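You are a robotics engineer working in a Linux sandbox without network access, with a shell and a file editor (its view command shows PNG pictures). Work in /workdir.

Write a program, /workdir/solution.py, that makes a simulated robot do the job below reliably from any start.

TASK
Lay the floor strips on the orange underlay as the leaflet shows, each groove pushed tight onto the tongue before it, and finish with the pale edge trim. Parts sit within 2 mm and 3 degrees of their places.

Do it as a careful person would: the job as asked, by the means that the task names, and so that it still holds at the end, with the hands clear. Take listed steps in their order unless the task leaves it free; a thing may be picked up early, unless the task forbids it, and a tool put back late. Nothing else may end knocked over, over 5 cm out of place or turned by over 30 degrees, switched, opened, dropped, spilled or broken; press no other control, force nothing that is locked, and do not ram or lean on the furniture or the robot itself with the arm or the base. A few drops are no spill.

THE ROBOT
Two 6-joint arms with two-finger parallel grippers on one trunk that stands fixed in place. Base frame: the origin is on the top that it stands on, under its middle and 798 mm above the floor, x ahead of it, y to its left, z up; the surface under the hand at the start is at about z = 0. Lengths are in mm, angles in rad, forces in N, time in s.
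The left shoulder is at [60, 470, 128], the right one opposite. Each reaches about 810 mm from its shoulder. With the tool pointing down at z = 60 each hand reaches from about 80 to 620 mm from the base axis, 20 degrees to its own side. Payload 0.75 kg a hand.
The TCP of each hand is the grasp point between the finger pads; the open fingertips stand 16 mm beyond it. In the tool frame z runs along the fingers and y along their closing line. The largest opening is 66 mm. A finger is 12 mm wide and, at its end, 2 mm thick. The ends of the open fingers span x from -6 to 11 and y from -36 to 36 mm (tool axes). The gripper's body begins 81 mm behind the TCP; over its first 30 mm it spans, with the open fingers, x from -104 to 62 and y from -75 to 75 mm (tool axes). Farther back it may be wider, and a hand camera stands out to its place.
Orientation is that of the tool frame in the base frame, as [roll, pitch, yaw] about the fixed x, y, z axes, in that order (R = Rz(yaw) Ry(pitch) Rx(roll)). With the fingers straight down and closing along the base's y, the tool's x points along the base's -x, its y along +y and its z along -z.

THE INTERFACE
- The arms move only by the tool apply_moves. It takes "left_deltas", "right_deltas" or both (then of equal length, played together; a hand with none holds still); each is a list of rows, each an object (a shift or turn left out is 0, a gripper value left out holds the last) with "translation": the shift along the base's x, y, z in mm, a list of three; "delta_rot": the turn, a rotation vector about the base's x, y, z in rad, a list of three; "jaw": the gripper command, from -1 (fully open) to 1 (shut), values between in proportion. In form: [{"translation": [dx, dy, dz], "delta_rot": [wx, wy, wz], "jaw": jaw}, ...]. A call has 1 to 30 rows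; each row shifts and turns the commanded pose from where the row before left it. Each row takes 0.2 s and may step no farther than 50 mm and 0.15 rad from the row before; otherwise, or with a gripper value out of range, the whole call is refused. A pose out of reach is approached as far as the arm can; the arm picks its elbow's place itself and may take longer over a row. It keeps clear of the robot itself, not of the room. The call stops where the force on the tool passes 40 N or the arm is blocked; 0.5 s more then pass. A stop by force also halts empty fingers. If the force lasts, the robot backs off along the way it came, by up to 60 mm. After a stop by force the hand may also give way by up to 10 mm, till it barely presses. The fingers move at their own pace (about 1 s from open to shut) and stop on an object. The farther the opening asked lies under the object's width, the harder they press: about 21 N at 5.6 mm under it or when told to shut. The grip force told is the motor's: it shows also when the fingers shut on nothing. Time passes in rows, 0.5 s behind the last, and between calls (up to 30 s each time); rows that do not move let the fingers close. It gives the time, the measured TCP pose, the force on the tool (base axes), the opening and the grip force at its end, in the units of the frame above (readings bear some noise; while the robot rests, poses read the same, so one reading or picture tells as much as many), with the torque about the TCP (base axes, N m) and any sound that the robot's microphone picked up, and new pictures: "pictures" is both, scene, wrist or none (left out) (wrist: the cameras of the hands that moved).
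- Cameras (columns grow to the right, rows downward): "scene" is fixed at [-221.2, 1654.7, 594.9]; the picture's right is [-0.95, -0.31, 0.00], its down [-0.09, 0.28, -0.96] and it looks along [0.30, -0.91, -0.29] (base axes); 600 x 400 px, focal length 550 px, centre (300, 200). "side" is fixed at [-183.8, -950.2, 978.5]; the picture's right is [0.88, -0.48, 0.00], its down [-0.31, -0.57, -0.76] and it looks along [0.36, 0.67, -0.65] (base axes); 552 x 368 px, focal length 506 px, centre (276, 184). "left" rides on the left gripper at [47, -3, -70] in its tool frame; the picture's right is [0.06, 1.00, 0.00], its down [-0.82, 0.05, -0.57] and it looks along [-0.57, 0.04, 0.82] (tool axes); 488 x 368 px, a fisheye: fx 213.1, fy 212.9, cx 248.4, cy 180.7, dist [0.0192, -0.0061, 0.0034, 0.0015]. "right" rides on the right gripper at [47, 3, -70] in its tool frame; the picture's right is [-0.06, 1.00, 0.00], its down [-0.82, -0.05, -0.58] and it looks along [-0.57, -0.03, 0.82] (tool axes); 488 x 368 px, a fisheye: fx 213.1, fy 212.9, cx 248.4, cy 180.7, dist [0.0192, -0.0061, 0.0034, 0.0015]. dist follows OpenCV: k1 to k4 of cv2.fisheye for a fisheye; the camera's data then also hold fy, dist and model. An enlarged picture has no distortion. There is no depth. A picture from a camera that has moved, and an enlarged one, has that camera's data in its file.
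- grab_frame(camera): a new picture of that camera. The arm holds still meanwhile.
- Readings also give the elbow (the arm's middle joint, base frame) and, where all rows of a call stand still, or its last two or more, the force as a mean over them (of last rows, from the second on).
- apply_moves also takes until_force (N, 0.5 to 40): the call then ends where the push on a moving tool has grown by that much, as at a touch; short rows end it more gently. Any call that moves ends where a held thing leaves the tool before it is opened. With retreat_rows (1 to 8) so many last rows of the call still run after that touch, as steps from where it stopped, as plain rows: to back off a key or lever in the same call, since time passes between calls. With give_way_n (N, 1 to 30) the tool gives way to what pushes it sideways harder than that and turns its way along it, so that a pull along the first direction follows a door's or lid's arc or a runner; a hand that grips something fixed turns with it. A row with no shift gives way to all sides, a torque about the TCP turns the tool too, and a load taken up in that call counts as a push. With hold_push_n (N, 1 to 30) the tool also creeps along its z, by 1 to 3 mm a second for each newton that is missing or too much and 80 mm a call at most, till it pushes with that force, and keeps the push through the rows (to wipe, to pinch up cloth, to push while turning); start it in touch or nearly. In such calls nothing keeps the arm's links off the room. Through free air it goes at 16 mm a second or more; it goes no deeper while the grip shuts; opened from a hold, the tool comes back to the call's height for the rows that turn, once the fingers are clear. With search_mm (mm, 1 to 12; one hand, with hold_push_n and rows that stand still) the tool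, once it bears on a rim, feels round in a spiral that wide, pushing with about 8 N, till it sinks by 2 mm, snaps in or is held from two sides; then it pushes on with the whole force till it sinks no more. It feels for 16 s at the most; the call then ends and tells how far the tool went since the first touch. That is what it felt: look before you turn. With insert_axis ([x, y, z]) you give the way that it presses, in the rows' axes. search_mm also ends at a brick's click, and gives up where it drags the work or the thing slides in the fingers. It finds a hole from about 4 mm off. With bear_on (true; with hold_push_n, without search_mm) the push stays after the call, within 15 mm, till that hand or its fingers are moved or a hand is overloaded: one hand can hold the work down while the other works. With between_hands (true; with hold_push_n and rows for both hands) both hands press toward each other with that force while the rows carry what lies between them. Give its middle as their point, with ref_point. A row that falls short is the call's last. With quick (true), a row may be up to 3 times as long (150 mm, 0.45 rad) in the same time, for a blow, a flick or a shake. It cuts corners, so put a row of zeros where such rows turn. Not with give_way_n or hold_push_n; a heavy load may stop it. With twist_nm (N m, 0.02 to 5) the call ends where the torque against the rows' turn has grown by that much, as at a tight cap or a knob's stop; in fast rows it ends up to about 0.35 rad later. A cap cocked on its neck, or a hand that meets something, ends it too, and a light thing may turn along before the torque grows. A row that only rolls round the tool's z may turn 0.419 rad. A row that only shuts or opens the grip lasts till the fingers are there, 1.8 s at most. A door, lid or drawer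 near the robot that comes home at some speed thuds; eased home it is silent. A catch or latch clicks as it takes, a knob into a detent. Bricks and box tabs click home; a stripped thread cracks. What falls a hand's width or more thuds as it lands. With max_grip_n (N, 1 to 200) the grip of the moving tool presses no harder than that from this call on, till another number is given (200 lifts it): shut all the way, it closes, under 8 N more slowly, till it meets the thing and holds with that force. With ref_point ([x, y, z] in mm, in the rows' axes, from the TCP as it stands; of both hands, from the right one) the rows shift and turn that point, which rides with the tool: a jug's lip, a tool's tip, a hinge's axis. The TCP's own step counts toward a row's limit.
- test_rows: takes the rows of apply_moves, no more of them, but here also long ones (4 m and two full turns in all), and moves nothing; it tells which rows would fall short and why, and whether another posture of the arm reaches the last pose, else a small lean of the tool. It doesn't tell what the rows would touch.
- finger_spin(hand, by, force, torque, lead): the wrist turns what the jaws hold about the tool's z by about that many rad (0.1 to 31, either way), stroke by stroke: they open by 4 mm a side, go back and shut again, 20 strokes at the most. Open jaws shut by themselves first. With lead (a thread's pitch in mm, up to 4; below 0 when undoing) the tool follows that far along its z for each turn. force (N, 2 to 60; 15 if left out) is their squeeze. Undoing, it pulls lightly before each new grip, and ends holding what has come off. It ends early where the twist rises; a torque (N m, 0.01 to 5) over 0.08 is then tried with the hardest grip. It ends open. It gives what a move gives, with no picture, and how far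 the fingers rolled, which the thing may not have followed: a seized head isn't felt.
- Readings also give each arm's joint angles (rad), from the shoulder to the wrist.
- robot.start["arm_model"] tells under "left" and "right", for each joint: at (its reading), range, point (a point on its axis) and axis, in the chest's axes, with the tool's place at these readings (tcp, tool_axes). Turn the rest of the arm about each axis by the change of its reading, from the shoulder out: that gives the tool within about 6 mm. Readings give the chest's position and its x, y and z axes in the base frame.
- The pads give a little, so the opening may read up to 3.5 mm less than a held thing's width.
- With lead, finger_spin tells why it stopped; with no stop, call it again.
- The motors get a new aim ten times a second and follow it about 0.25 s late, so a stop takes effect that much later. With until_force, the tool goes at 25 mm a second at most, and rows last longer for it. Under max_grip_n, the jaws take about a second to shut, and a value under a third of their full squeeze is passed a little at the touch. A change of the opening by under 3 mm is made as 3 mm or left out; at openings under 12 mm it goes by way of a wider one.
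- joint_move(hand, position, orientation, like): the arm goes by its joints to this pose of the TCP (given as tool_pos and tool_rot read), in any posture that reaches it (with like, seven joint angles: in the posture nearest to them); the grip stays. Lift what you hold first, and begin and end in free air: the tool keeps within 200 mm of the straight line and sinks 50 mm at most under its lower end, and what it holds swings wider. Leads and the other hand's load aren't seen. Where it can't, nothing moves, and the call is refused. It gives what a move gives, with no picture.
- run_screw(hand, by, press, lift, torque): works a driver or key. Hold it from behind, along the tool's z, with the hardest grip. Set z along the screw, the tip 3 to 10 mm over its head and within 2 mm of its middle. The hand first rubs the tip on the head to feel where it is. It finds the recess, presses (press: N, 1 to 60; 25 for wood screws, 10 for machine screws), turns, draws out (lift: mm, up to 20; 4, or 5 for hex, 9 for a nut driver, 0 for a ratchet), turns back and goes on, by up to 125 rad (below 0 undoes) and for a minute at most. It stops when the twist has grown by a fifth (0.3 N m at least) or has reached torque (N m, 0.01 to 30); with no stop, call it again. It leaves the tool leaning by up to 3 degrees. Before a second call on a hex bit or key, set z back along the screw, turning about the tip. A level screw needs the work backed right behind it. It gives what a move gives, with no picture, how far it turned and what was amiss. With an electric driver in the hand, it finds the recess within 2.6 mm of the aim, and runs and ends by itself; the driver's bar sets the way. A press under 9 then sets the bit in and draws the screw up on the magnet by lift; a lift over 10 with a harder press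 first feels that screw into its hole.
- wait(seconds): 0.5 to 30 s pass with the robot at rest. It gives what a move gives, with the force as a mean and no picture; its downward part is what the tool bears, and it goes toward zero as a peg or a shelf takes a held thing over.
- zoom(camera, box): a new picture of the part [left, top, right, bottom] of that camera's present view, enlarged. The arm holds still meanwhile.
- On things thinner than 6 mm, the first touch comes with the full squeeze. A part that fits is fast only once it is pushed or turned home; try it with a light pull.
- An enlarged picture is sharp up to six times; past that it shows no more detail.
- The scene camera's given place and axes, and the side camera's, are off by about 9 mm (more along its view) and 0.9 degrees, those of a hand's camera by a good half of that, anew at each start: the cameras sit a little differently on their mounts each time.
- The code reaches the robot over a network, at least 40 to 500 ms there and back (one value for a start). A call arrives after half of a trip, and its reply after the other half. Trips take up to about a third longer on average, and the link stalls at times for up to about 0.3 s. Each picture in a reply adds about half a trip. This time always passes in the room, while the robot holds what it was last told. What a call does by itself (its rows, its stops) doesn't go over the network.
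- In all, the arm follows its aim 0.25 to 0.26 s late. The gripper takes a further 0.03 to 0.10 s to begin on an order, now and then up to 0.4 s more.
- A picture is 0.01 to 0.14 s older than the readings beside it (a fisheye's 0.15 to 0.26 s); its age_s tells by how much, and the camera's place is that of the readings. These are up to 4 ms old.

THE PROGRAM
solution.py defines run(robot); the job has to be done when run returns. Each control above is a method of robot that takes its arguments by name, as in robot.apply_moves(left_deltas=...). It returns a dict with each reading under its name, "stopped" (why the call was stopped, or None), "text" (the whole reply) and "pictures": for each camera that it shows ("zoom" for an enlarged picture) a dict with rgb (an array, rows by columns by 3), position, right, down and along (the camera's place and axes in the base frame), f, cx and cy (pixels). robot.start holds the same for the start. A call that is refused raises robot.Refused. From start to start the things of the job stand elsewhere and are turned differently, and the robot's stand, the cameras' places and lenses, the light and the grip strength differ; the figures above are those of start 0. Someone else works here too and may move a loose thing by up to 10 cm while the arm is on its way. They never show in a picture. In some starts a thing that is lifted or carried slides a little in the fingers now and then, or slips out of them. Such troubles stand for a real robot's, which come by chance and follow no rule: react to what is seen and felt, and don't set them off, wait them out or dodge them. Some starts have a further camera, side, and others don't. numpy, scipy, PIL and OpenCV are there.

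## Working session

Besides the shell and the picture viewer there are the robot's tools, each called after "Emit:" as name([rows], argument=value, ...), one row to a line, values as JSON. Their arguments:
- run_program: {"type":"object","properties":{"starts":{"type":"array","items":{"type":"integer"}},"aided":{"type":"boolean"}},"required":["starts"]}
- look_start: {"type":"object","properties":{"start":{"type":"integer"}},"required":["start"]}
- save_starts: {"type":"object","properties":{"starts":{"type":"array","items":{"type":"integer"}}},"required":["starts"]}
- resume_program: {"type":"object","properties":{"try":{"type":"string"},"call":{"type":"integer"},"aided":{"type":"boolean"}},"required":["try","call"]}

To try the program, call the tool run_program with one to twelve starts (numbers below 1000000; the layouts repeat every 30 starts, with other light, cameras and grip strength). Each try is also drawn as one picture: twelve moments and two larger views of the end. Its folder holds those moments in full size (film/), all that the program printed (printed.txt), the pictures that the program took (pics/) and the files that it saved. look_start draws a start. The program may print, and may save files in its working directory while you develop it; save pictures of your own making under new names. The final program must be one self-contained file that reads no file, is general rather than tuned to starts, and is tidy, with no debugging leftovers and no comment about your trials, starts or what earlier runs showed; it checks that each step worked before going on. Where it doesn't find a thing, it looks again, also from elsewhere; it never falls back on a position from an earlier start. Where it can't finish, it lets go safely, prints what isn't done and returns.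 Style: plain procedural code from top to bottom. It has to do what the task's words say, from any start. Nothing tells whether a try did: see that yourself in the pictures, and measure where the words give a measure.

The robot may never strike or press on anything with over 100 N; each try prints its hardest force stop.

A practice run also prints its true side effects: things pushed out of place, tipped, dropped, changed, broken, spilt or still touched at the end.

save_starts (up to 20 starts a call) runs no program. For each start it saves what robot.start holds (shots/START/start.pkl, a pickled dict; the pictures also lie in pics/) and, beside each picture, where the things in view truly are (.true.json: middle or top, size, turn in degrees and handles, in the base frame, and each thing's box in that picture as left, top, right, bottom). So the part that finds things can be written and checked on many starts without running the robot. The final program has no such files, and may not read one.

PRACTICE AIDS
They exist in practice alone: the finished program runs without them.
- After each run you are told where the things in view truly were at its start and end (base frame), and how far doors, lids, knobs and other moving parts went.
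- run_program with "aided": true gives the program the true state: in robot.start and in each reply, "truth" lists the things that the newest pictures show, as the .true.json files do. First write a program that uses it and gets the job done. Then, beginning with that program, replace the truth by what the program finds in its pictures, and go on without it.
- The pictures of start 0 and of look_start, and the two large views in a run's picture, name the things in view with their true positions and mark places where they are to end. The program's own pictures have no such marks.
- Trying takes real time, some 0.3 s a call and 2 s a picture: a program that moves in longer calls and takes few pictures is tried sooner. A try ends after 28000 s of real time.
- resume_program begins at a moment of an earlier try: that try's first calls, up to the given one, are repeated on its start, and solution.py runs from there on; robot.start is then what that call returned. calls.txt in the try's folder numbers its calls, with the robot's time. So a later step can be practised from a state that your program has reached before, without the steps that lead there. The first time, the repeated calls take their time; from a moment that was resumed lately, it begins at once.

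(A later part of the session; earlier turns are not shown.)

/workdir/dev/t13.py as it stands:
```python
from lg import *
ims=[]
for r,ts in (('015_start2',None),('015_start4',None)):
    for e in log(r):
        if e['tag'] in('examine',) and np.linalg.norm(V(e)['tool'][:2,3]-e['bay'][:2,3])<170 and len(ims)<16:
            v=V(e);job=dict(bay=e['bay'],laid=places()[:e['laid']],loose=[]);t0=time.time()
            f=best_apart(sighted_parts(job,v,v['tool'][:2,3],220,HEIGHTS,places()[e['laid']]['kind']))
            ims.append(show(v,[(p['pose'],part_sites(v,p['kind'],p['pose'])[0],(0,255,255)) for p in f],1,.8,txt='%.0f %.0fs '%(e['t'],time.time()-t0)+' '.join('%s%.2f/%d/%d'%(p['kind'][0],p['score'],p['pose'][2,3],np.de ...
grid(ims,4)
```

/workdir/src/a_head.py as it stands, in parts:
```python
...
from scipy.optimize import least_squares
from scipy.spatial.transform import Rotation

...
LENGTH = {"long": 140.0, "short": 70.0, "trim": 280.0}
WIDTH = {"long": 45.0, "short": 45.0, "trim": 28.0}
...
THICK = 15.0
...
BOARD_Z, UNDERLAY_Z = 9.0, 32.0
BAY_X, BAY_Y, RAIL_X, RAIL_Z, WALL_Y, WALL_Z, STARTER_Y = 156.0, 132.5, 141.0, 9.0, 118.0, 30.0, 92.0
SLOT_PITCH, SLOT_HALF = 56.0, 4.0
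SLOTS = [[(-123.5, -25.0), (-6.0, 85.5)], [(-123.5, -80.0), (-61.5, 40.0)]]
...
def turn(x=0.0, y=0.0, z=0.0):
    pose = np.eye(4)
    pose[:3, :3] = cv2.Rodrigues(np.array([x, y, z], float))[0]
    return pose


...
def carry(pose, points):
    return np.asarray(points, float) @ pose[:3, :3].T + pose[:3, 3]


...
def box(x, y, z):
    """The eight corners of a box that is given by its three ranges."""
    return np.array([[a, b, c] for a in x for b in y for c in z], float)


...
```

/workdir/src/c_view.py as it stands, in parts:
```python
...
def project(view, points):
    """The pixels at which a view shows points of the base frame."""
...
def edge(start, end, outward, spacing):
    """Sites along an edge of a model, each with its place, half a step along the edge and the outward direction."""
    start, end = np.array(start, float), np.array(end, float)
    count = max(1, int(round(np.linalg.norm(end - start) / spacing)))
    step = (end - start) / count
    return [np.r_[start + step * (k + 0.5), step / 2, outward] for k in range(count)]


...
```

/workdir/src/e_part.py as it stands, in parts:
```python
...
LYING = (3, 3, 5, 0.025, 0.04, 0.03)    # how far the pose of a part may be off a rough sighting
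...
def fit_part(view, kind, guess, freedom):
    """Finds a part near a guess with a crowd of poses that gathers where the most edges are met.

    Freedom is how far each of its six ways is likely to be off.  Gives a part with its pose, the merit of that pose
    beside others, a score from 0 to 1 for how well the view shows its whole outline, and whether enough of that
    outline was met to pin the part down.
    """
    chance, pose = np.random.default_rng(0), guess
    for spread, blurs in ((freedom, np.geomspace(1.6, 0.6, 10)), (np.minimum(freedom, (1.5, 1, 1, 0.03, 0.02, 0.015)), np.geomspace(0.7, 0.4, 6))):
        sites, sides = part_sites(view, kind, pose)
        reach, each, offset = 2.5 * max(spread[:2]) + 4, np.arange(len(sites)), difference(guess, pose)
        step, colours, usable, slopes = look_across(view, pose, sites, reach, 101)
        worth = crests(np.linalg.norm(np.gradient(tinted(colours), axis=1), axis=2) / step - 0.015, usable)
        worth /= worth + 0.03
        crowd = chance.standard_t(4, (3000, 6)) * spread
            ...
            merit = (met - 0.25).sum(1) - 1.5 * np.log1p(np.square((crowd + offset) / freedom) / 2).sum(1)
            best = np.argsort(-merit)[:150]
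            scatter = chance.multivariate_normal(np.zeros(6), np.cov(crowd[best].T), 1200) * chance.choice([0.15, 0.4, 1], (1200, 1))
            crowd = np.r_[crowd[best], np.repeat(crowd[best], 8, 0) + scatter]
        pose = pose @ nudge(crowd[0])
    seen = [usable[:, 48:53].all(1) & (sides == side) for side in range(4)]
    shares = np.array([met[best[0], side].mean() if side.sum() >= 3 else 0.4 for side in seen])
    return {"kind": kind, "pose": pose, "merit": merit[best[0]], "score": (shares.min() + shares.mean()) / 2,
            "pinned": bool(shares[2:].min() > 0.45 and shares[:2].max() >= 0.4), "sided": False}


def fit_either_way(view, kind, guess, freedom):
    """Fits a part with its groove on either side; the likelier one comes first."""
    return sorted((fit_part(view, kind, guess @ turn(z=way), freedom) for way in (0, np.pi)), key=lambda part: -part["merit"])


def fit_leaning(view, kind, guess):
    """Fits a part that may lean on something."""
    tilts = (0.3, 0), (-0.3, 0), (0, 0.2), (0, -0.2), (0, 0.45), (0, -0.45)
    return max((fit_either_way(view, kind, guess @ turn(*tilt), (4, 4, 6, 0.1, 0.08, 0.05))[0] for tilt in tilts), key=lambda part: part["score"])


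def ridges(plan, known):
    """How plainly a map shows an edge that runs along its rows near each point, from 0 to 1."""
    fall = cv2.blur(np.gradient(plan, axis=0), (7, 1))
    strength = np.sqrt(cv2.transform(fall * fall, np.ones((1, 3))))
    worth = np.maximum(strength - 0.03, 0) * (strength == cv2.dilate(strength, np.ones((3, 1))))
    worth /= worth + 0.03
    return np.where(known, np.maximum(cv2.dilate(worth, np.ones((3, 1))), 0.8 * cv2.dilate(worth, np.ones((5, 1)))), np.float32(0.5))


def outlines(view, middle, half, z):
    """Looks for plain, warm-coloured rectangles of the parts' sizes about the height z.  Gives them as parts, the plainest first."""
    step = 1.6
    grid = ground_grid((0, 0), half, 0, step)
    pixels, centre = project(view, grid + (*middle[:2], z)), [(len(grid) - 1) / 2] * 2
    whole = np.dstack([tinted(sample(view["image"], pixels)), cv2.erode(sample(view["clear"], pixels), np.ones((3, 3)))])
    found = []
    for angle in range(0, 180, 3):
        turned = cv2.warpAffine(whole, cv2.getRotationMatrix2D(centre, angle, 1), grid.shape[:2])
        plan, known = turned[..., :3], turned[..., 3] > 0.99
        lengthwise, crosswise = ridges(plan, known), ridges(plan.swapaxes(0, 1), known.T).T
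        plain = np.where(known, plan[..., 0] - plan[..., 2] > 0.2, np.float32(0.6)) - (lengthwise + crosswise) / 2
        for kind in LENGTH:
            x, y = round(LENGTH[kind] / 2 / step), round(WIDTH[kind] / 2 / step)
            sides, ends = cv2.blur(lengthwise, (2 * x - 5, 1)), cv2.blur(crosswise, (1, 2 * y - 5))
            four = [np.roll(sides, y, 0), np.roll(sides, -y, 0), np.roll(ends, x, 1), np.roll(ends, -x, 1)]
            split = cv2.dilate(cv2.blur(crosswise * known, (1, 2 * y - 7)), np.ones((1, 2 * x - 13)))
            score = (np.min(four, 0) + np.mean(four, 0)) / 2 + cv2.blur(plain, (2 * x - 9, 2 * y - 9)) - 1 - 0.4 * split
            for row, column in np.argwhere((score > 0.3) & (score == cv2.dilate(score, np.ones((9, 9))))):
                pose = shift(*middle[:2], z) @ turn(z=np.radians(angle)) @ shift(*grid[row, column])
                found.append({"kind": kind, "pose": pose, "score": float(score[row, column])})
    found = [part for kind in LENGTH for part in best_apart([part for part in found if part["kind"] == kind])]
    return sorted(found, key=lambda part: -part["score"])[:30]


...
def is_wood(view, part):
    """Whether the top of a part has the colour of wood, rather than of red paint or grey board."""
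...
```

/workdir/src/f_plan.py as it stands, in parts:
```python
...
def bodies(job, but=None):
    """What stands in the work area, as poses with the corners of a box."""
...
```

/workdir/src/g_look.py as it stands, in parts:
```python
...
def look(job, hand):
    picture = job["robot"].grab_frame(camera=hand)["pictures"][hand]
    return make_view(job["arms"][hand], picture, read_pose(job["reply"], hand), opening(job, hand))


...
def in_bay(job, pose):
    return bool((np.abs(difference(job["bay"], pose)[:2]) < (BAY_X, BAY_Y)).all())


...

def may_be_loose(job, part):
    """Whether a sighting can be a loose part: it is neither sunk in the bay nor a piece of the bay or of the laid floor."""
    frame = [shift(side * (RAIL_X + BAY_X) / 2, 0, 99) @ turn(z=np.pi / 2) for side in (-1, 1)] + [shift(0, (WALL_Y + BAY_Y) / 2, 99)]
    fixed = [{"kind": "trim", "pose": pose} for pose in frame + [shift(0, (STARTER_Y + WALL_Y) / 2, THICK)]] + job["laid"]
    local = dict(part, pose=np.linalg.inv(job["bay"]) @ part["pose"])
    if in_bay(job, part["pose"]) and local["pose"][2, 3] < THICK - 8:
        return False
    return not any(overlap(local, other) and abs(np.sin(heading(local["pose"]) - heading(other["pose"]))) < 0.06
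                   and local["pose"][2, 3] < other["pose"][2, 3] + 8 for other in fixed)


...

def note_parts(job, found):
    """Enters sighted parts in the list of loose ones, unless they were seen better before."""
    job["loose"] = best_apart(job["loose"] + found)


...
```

```bash
cd /workdir && python3 - <<'E'
s=open('src/e_part.py').read()
s=s.replace('''    beside others, a score from 0 to 1 for how well the view shows its whole outline, and whether enough of that
    outline was met to pin the part down.
''','''    beside others, a score from 0 to 1 for how well the view shows its whole outline, the points of that outline
    that lie on edges, and whether they are enough to pin the part down.
''')
s=s.replace('''            "pinned": bool(''','''            "outline": carry(pose, sites[(sides >= 0) & (met[best[0]] > 0.5), :3]),
            "pinned": bool(''')
a=s.index('def fit_leaning');b=s.index('def ridges')
s=s[:a]+'''def fit_leaning(view, kind, guess):
    """Fits a part that lies as guessed or, if that is much likelier, leans on something."""
    leaning = max((fit_either_way(view, kind, guess @ turn(*tilt), (4, 4, 6, 0.06, 0.07, 0.04))[0]
                   for tilt in ((0.25, 0), (-0.25, 0), (0, 0.18), (0, -0.18), (0, 0.42), (0, -0.42))), key=lambda part: part["merit"])
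    lying = fit_either_way(view, kind, guess, LYING)[0]
    return leaning if leaning["merit"] > lying["merit"] + 3 else lying


'''+s[b:]
s=s.replace('(score > 0.3)','(score > 0.22)').replace('[:30]','[:40]')
open('src/e_part.py','w').write(s)
s=open('src/g_look.py').read()
a=s.index('def may_be_loose');b=s.index('def note_parts')
s=s[:a]+'''def fixed_edges(job):
    """Points along the edges of the bay and of the floor that is laid in it."""
    boxes = [corners for _, corners in bodies(job)[:5]] + [box((-RAIL_X, RAIL_X), (STARTER_Y, WALL_Y), (0, THICK))]
    for place in job["laid"]:
        x, y = LENGTH[place["kind"]] / 2, WIDTH[place["kind"]] / 2
        boxes += [carry(place["pose"], box((-x, x), (-y, y), (-THICK, 0))), carry(place["pose"], box((-x, x), (-y - 5, -y), (-10, -5)))]
    boxes += [box((column * SLOT_PITCH - SLOT_HALF, column * SLOT_PITCH + SLOT_HALF), ends, (0, 0))
              for column in range(-2, 3) for ends in SLOTS[column % 2]]
    return carry(job["bay"], [site[:3] for corners in boxes for k in range(8) for bit in (1, 2, 4) if not k & bit
                              for site in edge(corners[k], corners[k + bit], (0, 0, 0), 2)])


def sighted_parts(job, view, middle, half, heights, sought=None):
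    """The loose parts that a view shows round a point, at about these heights.

    What is made up of the edges of the bay and of its floor is left out.  Parts of the kind sought get a closer look.
    """
    rough = [part for z in heights for part in outlines(view, middle, half, z) if is_wood(view, part)]
    found = [fit_either_way(view, part["kind"], part["pose"], LYING)[0] for part in rough]
    fixed = cKDTree(project(view, fixed_edges(job)))

    def is_loose(part):
        new = (fixed.query(project(view, part["outline"]))[0] > 2.5).sum()
        floor = UNDERLAY_Z if in_bay(job, part["pose"]) else 0
        return part["pinned"] and new > 0.3 * (LENGTH[part["kind"]] / 4 + 14) and floor + 6 < part["pose"][2, 3] < floor + 50

    near = [part for part in rough if part["kind"] == sought and np.linalg.norm(part["pose"][:2, 3] - middle) < 125]
    found += [fit_leaning(view, sought, part["pose"]) for part in sorted(near, key=lambda part: -part["score"])[:8]]
    return [part for part in found if part["score"] > (0.3 if part["kind"] == sought else 0.48) and is_loose(part)]


'''+s[b:]
open('src/g_look.py','w').write(s)
s=open('src/a_head.py').read()
s=s.replace('from scipy.spatial.transform','from scipy.spatial import cKDTree\nfrom scipy.spatial.transform')
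open('src/a_head.py','w').write(s)
E
cd dev && time python3 t13.py
```

```text
real	1m29.563s
user	2m36.745s
sys	0m0.156s
```

View /workdir/v1.png

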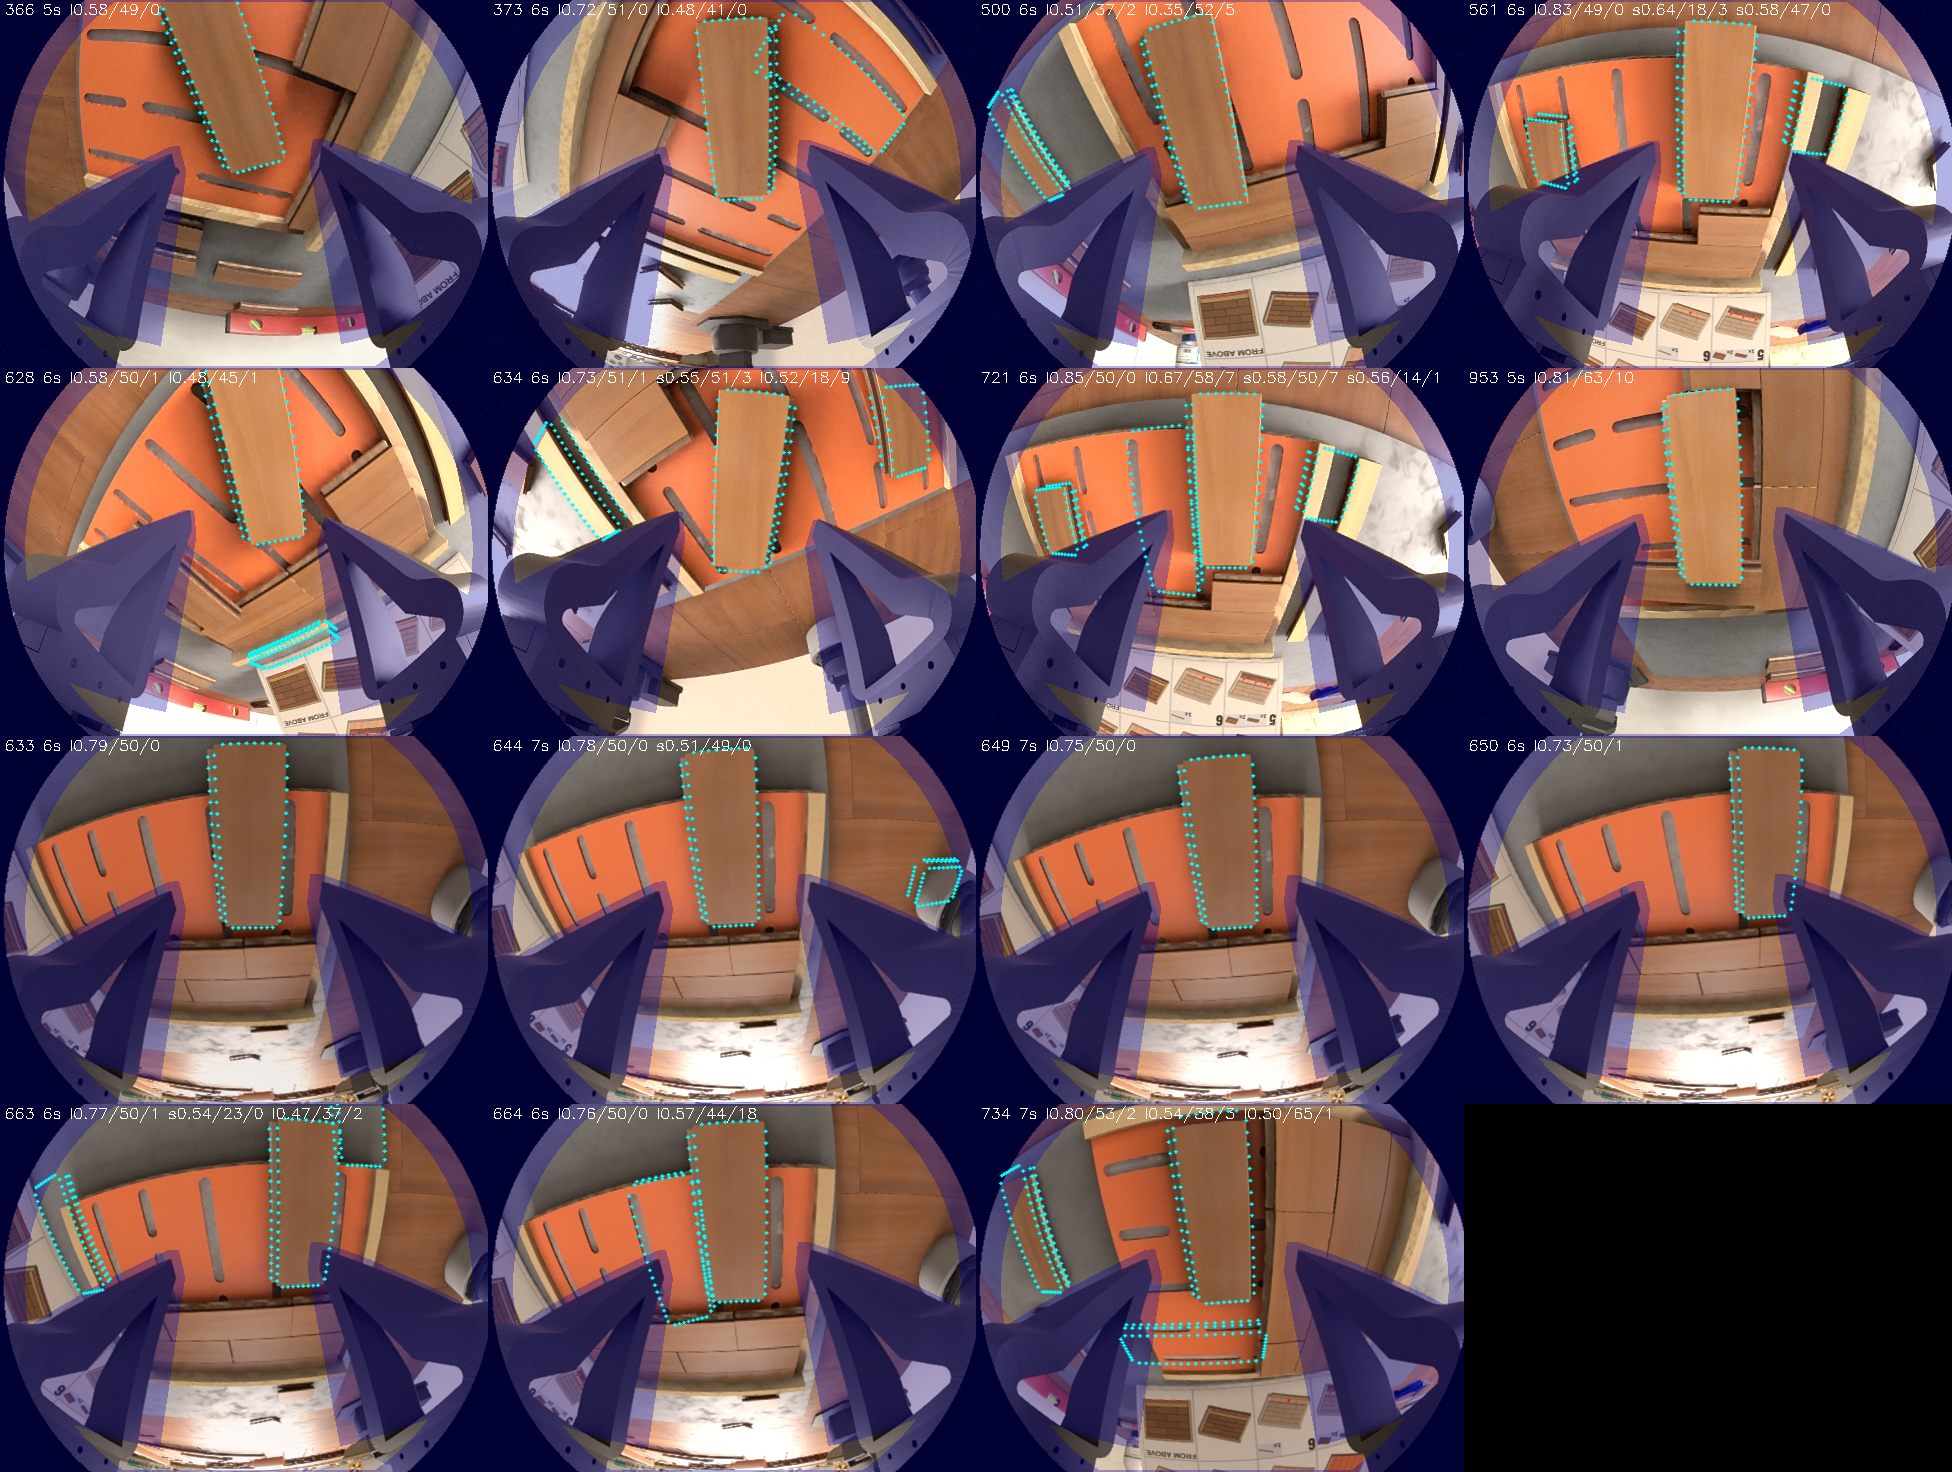

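```bash
cd /workdir && ls -la . src dev && wc -l src/* && cat dev/build.sh
```

```text
.:
total 7168
drwxr-xr-x  8 agent agent    4096 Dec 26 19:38 .
drwxr-xr-x 22 root  root     4096 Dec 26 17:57 ..
drwxr-xr-x  3 agent agent    4096 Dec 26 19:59 dev
drwxr-xr-x  2 agent agent    4096 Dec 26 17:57 pics
drwxr-xr-x 42 agent agent    4096 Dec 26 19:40 runs
drwxr-xr-x 32 agent agent    4096 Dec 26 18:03 shots
-rw-r--r--  1 agent agent   58334 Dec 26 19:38 solution.py
drwxr-xr-x  2 agent agent    4096 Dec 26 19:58 src
drwxr-xr-x  3 agent agent    4096 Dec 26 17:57 start0
-rw-r--r--  1 agent agent 3932930 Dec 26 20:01 v1.png
-rw-r--r--  1 agent agent 3308653 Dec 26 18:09 v2.png

dev:
total 936
drwxr-xr-x 3 agent agent   4096 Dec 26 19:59 .
drwxr-xr-x 8 agent agent   4096 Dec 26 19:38 ..
-rw-r--r-- 1 agent agent    447 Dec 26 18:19 an1.py
-rw-r--r-- 1 agent agent    761 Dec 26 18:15 an2.py
-rw-r--r-- 1 agent agent   1941 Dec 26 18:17 an3.py
-rw-r--r-- 1 agent agent   1431 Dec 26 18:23 an4.py
-rw-r--r-- 1 agent agent    553 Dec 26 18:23 an5.py
-rw-r--r-- 1 agent agent   1210 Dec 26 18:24 an6.py
-rw-r--r-- 1 agent agent   9102 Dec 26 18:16 ba.pkl
-rw-r--r-- 1 agent agent   6694 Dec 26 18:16 ba.py
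-rwxr-xr-x 1 agent agent    139 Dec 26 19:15 build.sh
-rw-r--r-- 1 agent agent   8222 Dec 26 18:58 cal.pkl
-rw-r--r-- 1 agent agent    457 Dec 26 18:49 data.py
-rw-r--r-- 1 agent agent   1159 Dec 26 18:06 e1.py
-rw-r--r-- 1 agent agent   1013 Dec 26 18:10 e2.py
-rw-r--r-- 1 agent agent    702 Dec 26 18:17 e3.py
-rw-r--r-- 1 agent agent   1410 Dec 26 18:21 e4.py
-rw-r--r-- 1 agent agent   2453 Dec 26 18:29 e5.py
-rw-r--r-- 1 agent agent   2431 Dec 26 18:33 e6.py
-rw-r--r-- 1 agent agent   1463 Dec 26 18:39 e7.py
-rw-r--r-- 1 agent agent   2292 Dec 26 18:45 e8.py
-rw-r--r-- 1 agent agent   2185 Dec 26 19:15 hook_aid.py
-rw-r--r-- 1 agent agent   1563 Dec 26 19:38 hook_data.py
-rw-r--r-- 1 agent agent   3976 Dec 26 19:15 hook_log.py
-rw-r--r-- 1 agent agent   1251 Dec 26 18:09 kin_test.py
-rw-r--r-- 1 agent agent   1084 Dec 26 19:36 lg.py
-rw-r--r-- 1 agent agent   8396 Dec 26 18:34 lib0.py
-rw-r--r-- 1 agent agent   5267 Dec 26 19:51 n1.py
-rw-r--r-- 1 agent agent   1154 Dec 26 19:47 n2.py
-rw-r--r-- 1 agent agent    671 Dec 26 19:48 n3.py
-rw-r--r-- 1 agent agent    466 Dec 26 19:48 n4.py
-rw-r--r-- 1 agent agent 682598 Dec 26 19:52 n5.pkl
-rw-r--r-- 1 agent agent   3829 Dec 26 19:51 n5.py
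-rw-r--r-- 1 agent agent   1594 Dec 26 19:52 n6.py
-rw-r--r-- 1 agent agent   1128 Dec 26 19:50 n7.py
-rw-r--r-- 1 agent agent   1141 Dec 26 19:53 n8.py
-rw-r--r-- 1 agent agent    788 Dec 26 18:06 sheet.py
drwxr-xr-x 2 agent agent   4096 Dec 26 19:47 src_v1
-rw-r--r-- 1 agent agent  28018 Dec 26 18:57 t1.pkl
-rw-r--r-- 1 agent agent   1638 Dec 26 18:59 t1.py
-rw-r--r-- 1 agent agent    692 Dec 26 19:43 t10.py
-rw-r--r-- 1 agent agent    705 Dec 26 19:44 t11.py
-rw-r--r-- 1 agent agent    787 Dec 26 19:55 t12.py
-rw-r--r-- 1 agent agent    685 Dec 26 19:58 t13.py
-rw-r--r-- 1 agent agent    950 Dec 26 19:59 t14.py
-rw-r--r-- 1 agent agent   1377 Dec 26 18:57 t2.py
-rw-r--r-- 1 agent agent   1746 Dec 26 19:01 t3.py
-rw-r--r-- 1 agent agent    637 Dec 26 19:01 t4.py
-rw-r--r-- 1 agent agent   1110 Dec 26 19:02 t5.py
-rw-r--r-- 1 agent agent    945 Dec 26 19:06 t6.py
-rw-r--r-- 1 agent agent   1639 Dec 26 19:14 t7.py
-rw-r--r-- 1 agent agent    353 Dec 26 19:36 t8.py
-rw-r--r-- 1 agent agent    419 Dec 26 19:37 t9.py
-rw-r--r-- 1 agent agent    216 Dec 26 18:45 truth.py

src:
total 84
drwxr-xr-x 2 agent agent  4096 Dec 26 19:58 .
drwxr-xr-x 8 agent agent  4096 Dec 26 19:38 ..
-rw-r--r-- 1 agent agent  4472 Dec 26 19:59 a_head.py
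-rw-r--r-- 1 agent agent  7255 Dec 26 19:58 b_move.py
-rw-r--r-- 1 agent agent  4835 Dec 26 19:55 c_view.py
-rw-r--r-- 1 agent agent  7666 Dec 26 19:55 d_bay.py
-rw-r--r-- 1 agent agent  9338 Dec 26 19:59 e_part.py
-rw-r--r-- 1 agent agent  8182 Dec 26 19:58 f_plan.py
-rw-r--r-- 1 agent agent 11536 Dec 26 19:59 g_look.py
-rw-r--r-- 1 agent agent  9204 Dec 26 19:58 h_work.py
  121 src/a_head.py
  170 src/b_move.py
   94 src/c_view.py
  137 src/d_bay.py
  155 src/e_part.py
  152 src/f_plan.py
  211 src/g_look.py
  198 src/h_work.py
 1238 total
#!/bin/bash
cd /workdir; cat src/[a-h]_*.py "$@" > solution.py; python3 -m py_compile solution.py && wc -l solution.py; rm -rf __pycache__
```

```bash
cd /workdir && cat src/a_head.py src/b_move.py src/c_view.py
```

```text
"""Lays the strip floor in the sample bay, row by row, and finishes it with the edge trim.

Poses are 4x4 matrices in the base frame (mm).  The frame of the bay lies on the underlay, with x
along the rows and y toward the back wall.  The frame of a part lies in the middle of its top face,
with x along its length and y toward its groove, so a laid part is turned just as the bay is.
"""
import cv2
import numpy as np
from scipy import ndimage
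from scipy.optimize import least_squares
from scipy.spatial import cKDTree
from scipy.spatial.transform import Rotation

# The parts and the bay.
LENGTH = {"long": 140.0, "short": 70.0, "trim": 280.0}
WIDTH = {"long": 45.0, "short": 45.0, "trim": 28.0}
TONGUE = {"long": 5.0, "short": 5.0, "trim": 0.0}
THICK = 15.0
ROWS = [["long", "long"], ["short", "long", "short"], ["long", "long"], ["short", "long", "short"], ["trim"]]
BOARD_Z, UNDERLAY_Z = 9.0, 32.0
BAY_X, BAY_Y, RAIL_X, RAIL_Z, WALL_Y, WALL_Z, STARTER_Y = 156.0, 132.5, 141.0, 9.0, 118.0, 30.0, 92.0
SLOT_PITCH, SLOT_HALF = 56.0, 4.0
SLOTS = [[(-123.5, -25.0), (-6.0, 85.5)], [(-123.5, -80.0), (-61.5, 40.0)]]

# The robot.
HANDS = ("right", "left")
SIDE = {"right": -1, "left": 1}
UPPER_ARM, FOREARM, HAND_LENGTH, FINGER_TIP = np.array([59.5, 0.0, 300.0]), 300.0, 199.75, 16.0
TAPER = 0.39        # the slope of a finger's back
MAX_REACH = 588.0
JOINT_LOW = np.array([-2.4, -1.4, 0.2, -1.4, 0.3, -2.85])
JOINT_HIGH = np.array([2.4, 1.4, 2.55, 1.4, 2.05, 2.85])

# The way of working.
CLEAR_Z = 98.0      # the height of the TCP on its way
SET_BACK = 18.0     # how far before its place a part is set down, to leave room for the finger
TIGHT = 0.7         # the widest gap that counts as a tight seam
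WORK_X = 590.0      # the far end of the work area
HEIGHTS = (22.0, 38.0, 50.0, 62.0)  # where the top of a loose part may be: on the board, on another part, in the bay, on the rows
TRUNK = 75.0        # the room left round the robot's own axis


# ---------------------------------------------------------------- poses

def shift(x=0.0, y=0.0, z=0.0):
    pose = np.eye(4)
    pose[:3, 3] = x, y, z
    return pose


def turn(x=0.0, y=0.0, z=0.0):
    pose = np.eye(4)
    pose[:3, :3] = cv2.Rodrigues(np.array([x, y, z], float))[0]
    return pose


def nudge(six):
    """The pose of three shifts and a rotation vector."""
    return shift(*six[:3]) @ turn(*six[3:])


def difference(start, end):
    """The three shifts and the rotation vector that lead from start to end, in the axes of start."""
    step = np.linalg.inv(start) @ end
    return np.r_[step[:3, 3], Rotation.from_matrix(step[:3, :3]).as_rotvec()]


def carry(pose, points):
    return np.asarray(points, float) @ pose[:3, :3].T + pose[:3, 3]


def heading(pose):
    return np.arctan2(pose[1, 0], pose[0, 0])


def level(pose, z):
    """The pose laid flat at the height z."""
    return shift(pose[0, 3], pose[1, 3], z) @ turn(z=heading(pose))


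def box(x, y, z):
    """The eight corners of a box that is given by its three ranges."""
    return np.array([[a, b, c] for a in x for b in y for c in z], float)


DOWN = turn(y=np.pi)


# ---------------------------------------------------------------- kinematics

def shoulder(hand):
    return np.array([60.0, 470.0 * SIDE[hand], 128.0])


def forward(hand, q):
    upper = shift(*shoulder(hand)) @ turn(z=q[0]) @ turn(y=q[1])
    wrist = upper @ shift(*UPPER_ARM) @ turn(y=q[2]) @ shift(z=FOREARM)
    return wrist @ turn(z=q[3]) @ turn(y=q[4]) @ turn(z=q[5]) @ shift(z=HAND_LENGTH)


def wrist_reach(hand, pose):
    return pose[:3, 3] - HAND_LENGTH * pose[:3, 2] - shoulder(hand)


def inverse(hand, pose):
    wrist = wrist_reach(hand, pose)
    upper, crank = np.linalg.norm(UPPER_ARM), np.arctan2(UPPER_ARM[0], UPPER_ARM[2])
    bend = np.arccos(np.clip((wrist @ wrist - upper ** 2 - FOREARM ** 2) / (2 * upper * FOREARM), -1, 1))
    swing = np.arctan2(wrist[1], wrist[0])
    lift = np.arctan2(np.hypot(*wrist[:2]), wrist[2]) - np.arctan2(FOREARM * np.sin(bend), upper + FOREARM * np.cos(bend))
    rest = (turn(z=swing) @ turn(y=lift + bend)).T[:3, :3] @ pose[:3, :3]
    return np.array([swing, lift - crank, bend + crank, np.arctan2(rest[1, 2], rest[0, 2]),
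                     np.arccos(np.clip(rest[2, 2], -1, 1)), np.arctan2(rest[2, 1], -rest[2, 0])])


def read_pose(reply, hand):
    pose = shift(*reply[hand + "_tool_pos"])
    pose[:3, :3] = Rotation.from_euler("xyz", reply[hand + "_tool_rot"]).as_matrix()
    return pose


# ---------------------------------------------------------------- moving the arms

def joints(job, hand):
    """The true joint angles."""
    return inverse(hand, read_pose(job["reply"], hand)) + job["arms"][hand]["offsets"]


def tool(job, hand):
    """The true pose of the TCP."""
    return forward(hand, joints(job, hand))


def opening(job, hand):
    return job["reply"][hand + "_opening"]


def reachable(hand, pose):
    if np.linalg.norm(wrist_reach(hand, pose)) > MAX_REACH:
        return False
    q = inverse(hand, pose)
    return bool(((q > JOINT_LOW) & (q < JOINT_HIGH)).all())


def drawn_in(hand, pose):
    """The pose, shifted toward the shoulder if it lies too far from it."""
    x, y, z = wrist_reach(hand, pose)
    excess = max(1 - np.sqrt((MAX_REACH + 4) ** 2 - z ** 2) / np.hypot(x, y), 0)
    return shift(-excess * x, -excess * y) @ pose


def raised(pose, z=CLEAR_Z):
    """The pose, lifted to the height z if it is lower."""
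    return shift(z=max(z - pose[2, 3], 0)) @ pose


def path(hand, start, goal, step):
    """Poses from start to goal, step mm apart.  The hand turns about the vertical, so what it holds stays level."""
    change = inverse(hand, goal) - inverse(hand, start)
    spin = heading(goal) - heading(start)
    spin += 2 * np.pi * round((change[0] - change[5] - spin) / (2 * np.pi))
    lean = difference(turn(z=spin) @ start, goal)[3:]
    way = goal[:3, 3] - start[:3, 3]
    count = int(max(np.linalg.norm(way) / step, np.hypot(spin, np.linalg.norm(lean)) / 0.13)) + 1
    return [drawn_in(hand, shift(*start[:3, 3] + share * way) @ turn(z=share * spin) @ shift(*-start[:3, 3]) @ start @ turn(*share * lean))
            for share in np.linspace(0, 1, count + 1)[1:]]


def slack(q):
    """How far each joint sags from its command, and how far friction lets it trail on either side of that."""
    upper, fore = turn(y=q[1])[:3, :3], turn(y=q[1] + q[2])[:3, :3]
    wrist = fore @ turn(z=q[3])[:3, :3]
    fingers = (wrist @ turn(y=q[4])[:3, :3])[:, 2]
    lever = (1.8 * (upper @ UPPER_ARM)[0] + FOREARM * fore[0, 2] + 60 * fingers[0]) / 600
    moment = np.cross(fingers, [0, 0, -1])
    sag = np.array([0, 3 + 19 * lever, 3, 9 * moment @ fore[:, 2], 3 + 6 * moment @ wrist[:, 1], 0])
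    return sag / 1000, np.array([3.5, 10 + 10.5 * abs(lever), 10, 3, 5, 4.5]) / 1000


def play(job, hand, rows):
    """Plays rows; tells whether they all ran.  After a stop the commanded pose is no longer known exactly."""
    for first in range(0, len(rows), 30):
        job["reply"] = job["robot"].apply_moves(**{hand + "_deltas": rows[first:first + 30]})
        if job["reply"]["stopped"] or "out of reach" in job["reply"]["text"]:
            job["arms"][hand].update(command=read_pose(job["reply"], hand), goal=tool(job, hand), known=False)
            return False
    return True


def jaw_for(width):
    return float(np.clip(1 - width / 33.0, -1, 1))


def set_jaws(job, hand, width):
    play(job, hand, [{"jaw": jaw_for(width)}])


def swing(job, hand, goal):
    """Goes through free air by the joints, which also makes the commanded pose known; tells whether the arm could."""
    arm = job["arms"][hand]
    command = forward(hand, inverse(hand, goal) - arm["offsets"])
    try:
        job["reply"] = job["robot"].joint_move(hand=hand, position=command[:3, 3].tolist(), like=job["reply"][hand + "_joint angles"],
                                               orientation=Rotation.from_matrix(command[:3, :3]).as_euler("xyz").tolist())
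    except job["robot"].Refused:
        return False
    arm.update(command=command, goal=goal, known=True)
    return True


def move(job, hand, goal, step=35.0, touching=False, width=None):
    """Goes straight to a true pose, leading each joint by what its sag and friction take; tells whether the move ran.

    A move that may touch something goes on from the last goal; a free one corrects and learns from what is read.
    """
    arm = job["arms"][hand]
    start = arm["goal"] if touching else tool(job, hand)
    poses = path(hand, start, goal, step)
    rows, before = [], inverse(hand, start)
    for pose in poses:
        q = inverse(hand, pose)
        way = np.clip((q - before) * len(poses) / 0.002, -1, 1)
        sag, friction = slack(q)
        lead = way * friction - sag + arm["lead"][0] * (1 - way) / 2 + arm["lead"][1] * (1 + way) / 2
        command = forward(hand, q + lead - arm["offsets"])
        translation = command[:3, 3] - arm["command"][:3, 3]
        rotation = Rotation.from_matrix(command[:3, :3] @ arm["command"][:3, :3].T).as_rotvec()
        count = int(max(np.linalg.norm(translation) / 49.5, np.linalg.norm(rotation) / 0.149)) + 1
        rows += [{"translation": (translation / count).tolist(), "delta_rot": (rotation / count).tolist()} for _ in range(count)]
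        arm["command"], before = command, q
    if width is not None:
        rows[0]["jaw"] = jaw_for(width)
        rows += [{}] * int(max(abs(width - opening(job, hand)) / 13 - len(rows), 0))
    arm["goal"] = poses[-1]
    if not play(job, hand, rows + [{}] * (not touching)):
        return False
    if arm["known"] and not touching:
        miss = np.clip(before - joints(job, hand), -0.006, 0.006)
        arm["lead"] = np.clip(arm["lead"] + 0.4 * miss * np.array([way == -1, way == 1]), -0.015, 0.015)
    return True


def settle(job, hand, goal, step=15.0):
    """Goes to a pose and, if the hand comes to rest well off it, once more; tells whether the moves ran."""
    if not move(job, hand, goal, step):
        return False
    return np.linalg.norm((goal - tool(job, hand))[:3, 3]) < 2 or move(job, hand, goal, step)


def shove(job, hand, direction, free, limit, lag):
    """Moves along a direction, past the first free mm in short steps, till the hand falls behind by lag; tells whether it did."""
    start, least = job["arms"][hand]["goal"], 1.5
    for distance in np.arange(free, limit + lag, 2.0):
        goal = shift(*direction * distance) @ start
        if not move(job, hand, goal, 6, touching=True):
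            return False
        behind = (goal - tool(job, hand))[:3, 3] @ direction
        if behind > least + lag:
            return True
        least = np.clip(behind, 0, least)
    return False


def rise(job, hand):
    return tool(job, hand)[2, 3] > CLEAR_Z - 12 or move(job, hand, raised(tool(job, hand)), 20)


def park(job, hand):
    """Takes a hand up and out to its own side."""
    aside = shift(270, 400 * SIDE[hand], 220) @ DOWN
    rise(job, hand)
    if not swing(job, hand, aside):
        move(job, hand, aside)
    job["arms"][hand]["parked"] = True


def travel(job, hand, goal, width=None):
    """Goes up, over and down to a pose, with the other hand out of the way; tells whether it got there."""
    for other in HANDS:
        if other != hand and not job["arms"][other]["parked"]:
            park(job, other)
    job["arms"][hand]["parked"] = False
    if not rise(job, hand):
        return False
    if not job["arms"][hand]["known"]:
        swing(job, hand, drawn_in(hand, raised(tool(job, hand), CLEAR_Z + 20)))
    if goal[2, 3] < CLEAR_Z - 12:
        return move(job, hand, raised(goal), width=width) and move(job, hand, goal, 20)
    return move(job, hand, goal, width=width)


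# ---------------------------------------------------------------- pictures

def project(view, points):
    """The pixels at which a view shows points of the base frame."""
    lens = view["picture"]
    x, y, z = np.moveaxis((np.asarray(points, float) - view["camera"][:3, 3]) @ view["camera"][:3, :3], -1, 0)
    if lens.get("model") == "fisheye":
        radius = np.maximum(np.hypot(x, y), 1e-9)
        angle = np.minimum(np.arctan2(radius, z), 1.6)
        scale = angle * np.polyval([*lens["dist"][::-1], 1.0], angle ** 2) / radius
    else:
        scale = 1 / np.maximum(z, 1e-3)
    return np.stack([lens["cx"] - 0.5 + lens["f"] * x * scale,
                     lens["cy"] - 0.5 + lens.get("fy", lens["f"]) * y * scale], -1)


def sample(image, pixels):
    grid = pixels.reshape(len(pixels), -1, 2).astype(np.float32)
    return cv2.remap(image, grid, None, cv2.INTER_LINEAR).reshape(pixels.shape[:-1] + image.shape[2:])


def hide(view, corners):
    """Marks what lies behind a convex body as not to be used."""
    share = np.linspace(0, 1, 9)[:, None, None, None]
    outline = project(view, corners[:, None] * share + corners[None] * (1 - share)).reshape(-1, 2)
    cv2.fillConvexPoly(view["clear"], cv2.convexHull(np.clip(outline, -4000, 4000).astype(np.int32)), 0)


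def make_view(arm, picture, reading, opening):
    """A picture of a hand's camera, with the true place of that camera and a mask of the pixels that show the room."""
    told = shift(*picture["position"])
    told[:3, :3] = Rotation.from_matrix(np.c_[picture["right"], picture["down"], picture["along"]]).as_matrix()
    q = inverse(arm["hand"], reading)
    tool = forward(arm["hand"], q + arm["offsets"])
    mount = np.linalg.inv(reading) @ told
    view = {"picture": picture, "q": q, "mount": mount, "tool": tool, "camera": tool @ arm["mount_error"] @ mount,
            "image": cv2.GaussianBlur(picture["rgb"].astype(np.float32), (0, 0), 0.7)}
    rows, columns = np.indices(picture["rgb"].shape[:2])
    inside = np.ones(rows.shape, bool)
    if picture.get("model") == "fisheye":
        inside = np.hypot(columns - picture["cx"], rows - picture["cy"]) < 1.05 * picture["f"]
    view["clear"] = np.pad(inside[2:-2, 2:-2], 2).astype(np.uint8)
    for side in (-1, 1):
        inner = side * (opening / 2 - 1.5)
        tip = box((-8, 8), (inner, inner + side * 5), (FINGER_TIP + 2,))
        root = box((-30, 18), (inner, inner + side * 45), (-58,))
        hide(view, carry(tool, np.r_[tip, root]))
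    return view


# ---------------------------------------------------------------- edges

def edge(start, end, outward, spacing):
    """Sites along an edge of a model, each with its place, half a step along the edge and the outward direction."""
    start, end = np.array(start, float), np.array(end, float)
    count = max(1, int(round(np.linalg.norm(end - start) / spacing)))
    step = (end - start) / count
    return [np.r_[start + step * (k + 0.5), step / 2, outward] for k in range(count)]


def look_across(view, pose, sites, reach, count):
    """Samples a view in so many steps across each site of a model, as far as reach (mm) to either side.

    Gives the size of a step (pixels), the colours, which of them show the room, and by how many pixels
    each site moves outward with each of the six ways in which the model can move.
    """
    points = carry(pose, sites[:, :3])
    pixels = project(view, points)
    along = project(view, points + sites[:, 3:6] @ pose[:3, :3].T) - pixels
    outward = project(view, points + sites[:, 6:9] @ pose[:3, :3].T) - pixels
    normal = along[:, ::-1] * [-1, 1] / np.maximum(np.linalg.norm(along, axis=1, keepdims=True), 1e-9)
    scale = (normal * outward).sum(1, keepdims=True)
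    normal *= np.sign(scale)
    step = (np.clip(np.abs(scale) * reach, 2.0, count) + 1.5) / (count // 2)
    lines = pixels[:, None] + np.linspace(-0.8, 0.8, 5)[:, None] * along[:, None]
    probes = lines[:, :, None] + (np.arange(count) - count // 2)[:, None] * (step * normal)[:, None, None]
    usable = sample(view["clear"], probes).all(1) & (np.abs(scale) > 0.25)
    slope = np.stack([((project(view, points + 0.1 * axis) - pixels) * normal).sum(1) / 0.1 for axis in pose[:3, :3].T], 1)
    return step, sample(view["image"], probes).mean(1), ndimage.minimum_filter1d(usable, 3, axis=1), np.c_[slope, np.cross(sites[:, :3], slope)]


def crests(strength, usable):
    """Keeps the strength of an edge only where it peaks."""
    peaks = (strength == ndimage.maximum_filter1d(strength, 3, axis=1)) & usable
    peaks[:, [0, -1]] = False
    return np.maximum(strength, 0) * peaks


def tinted(image):
    """The logarithm of colours, with changes of hue made to count more than changes of shade."""
    colours = np.log(image + 12)
    return 2 * colours - 1.2 * colours.mean(-1, keepdims=True)
```

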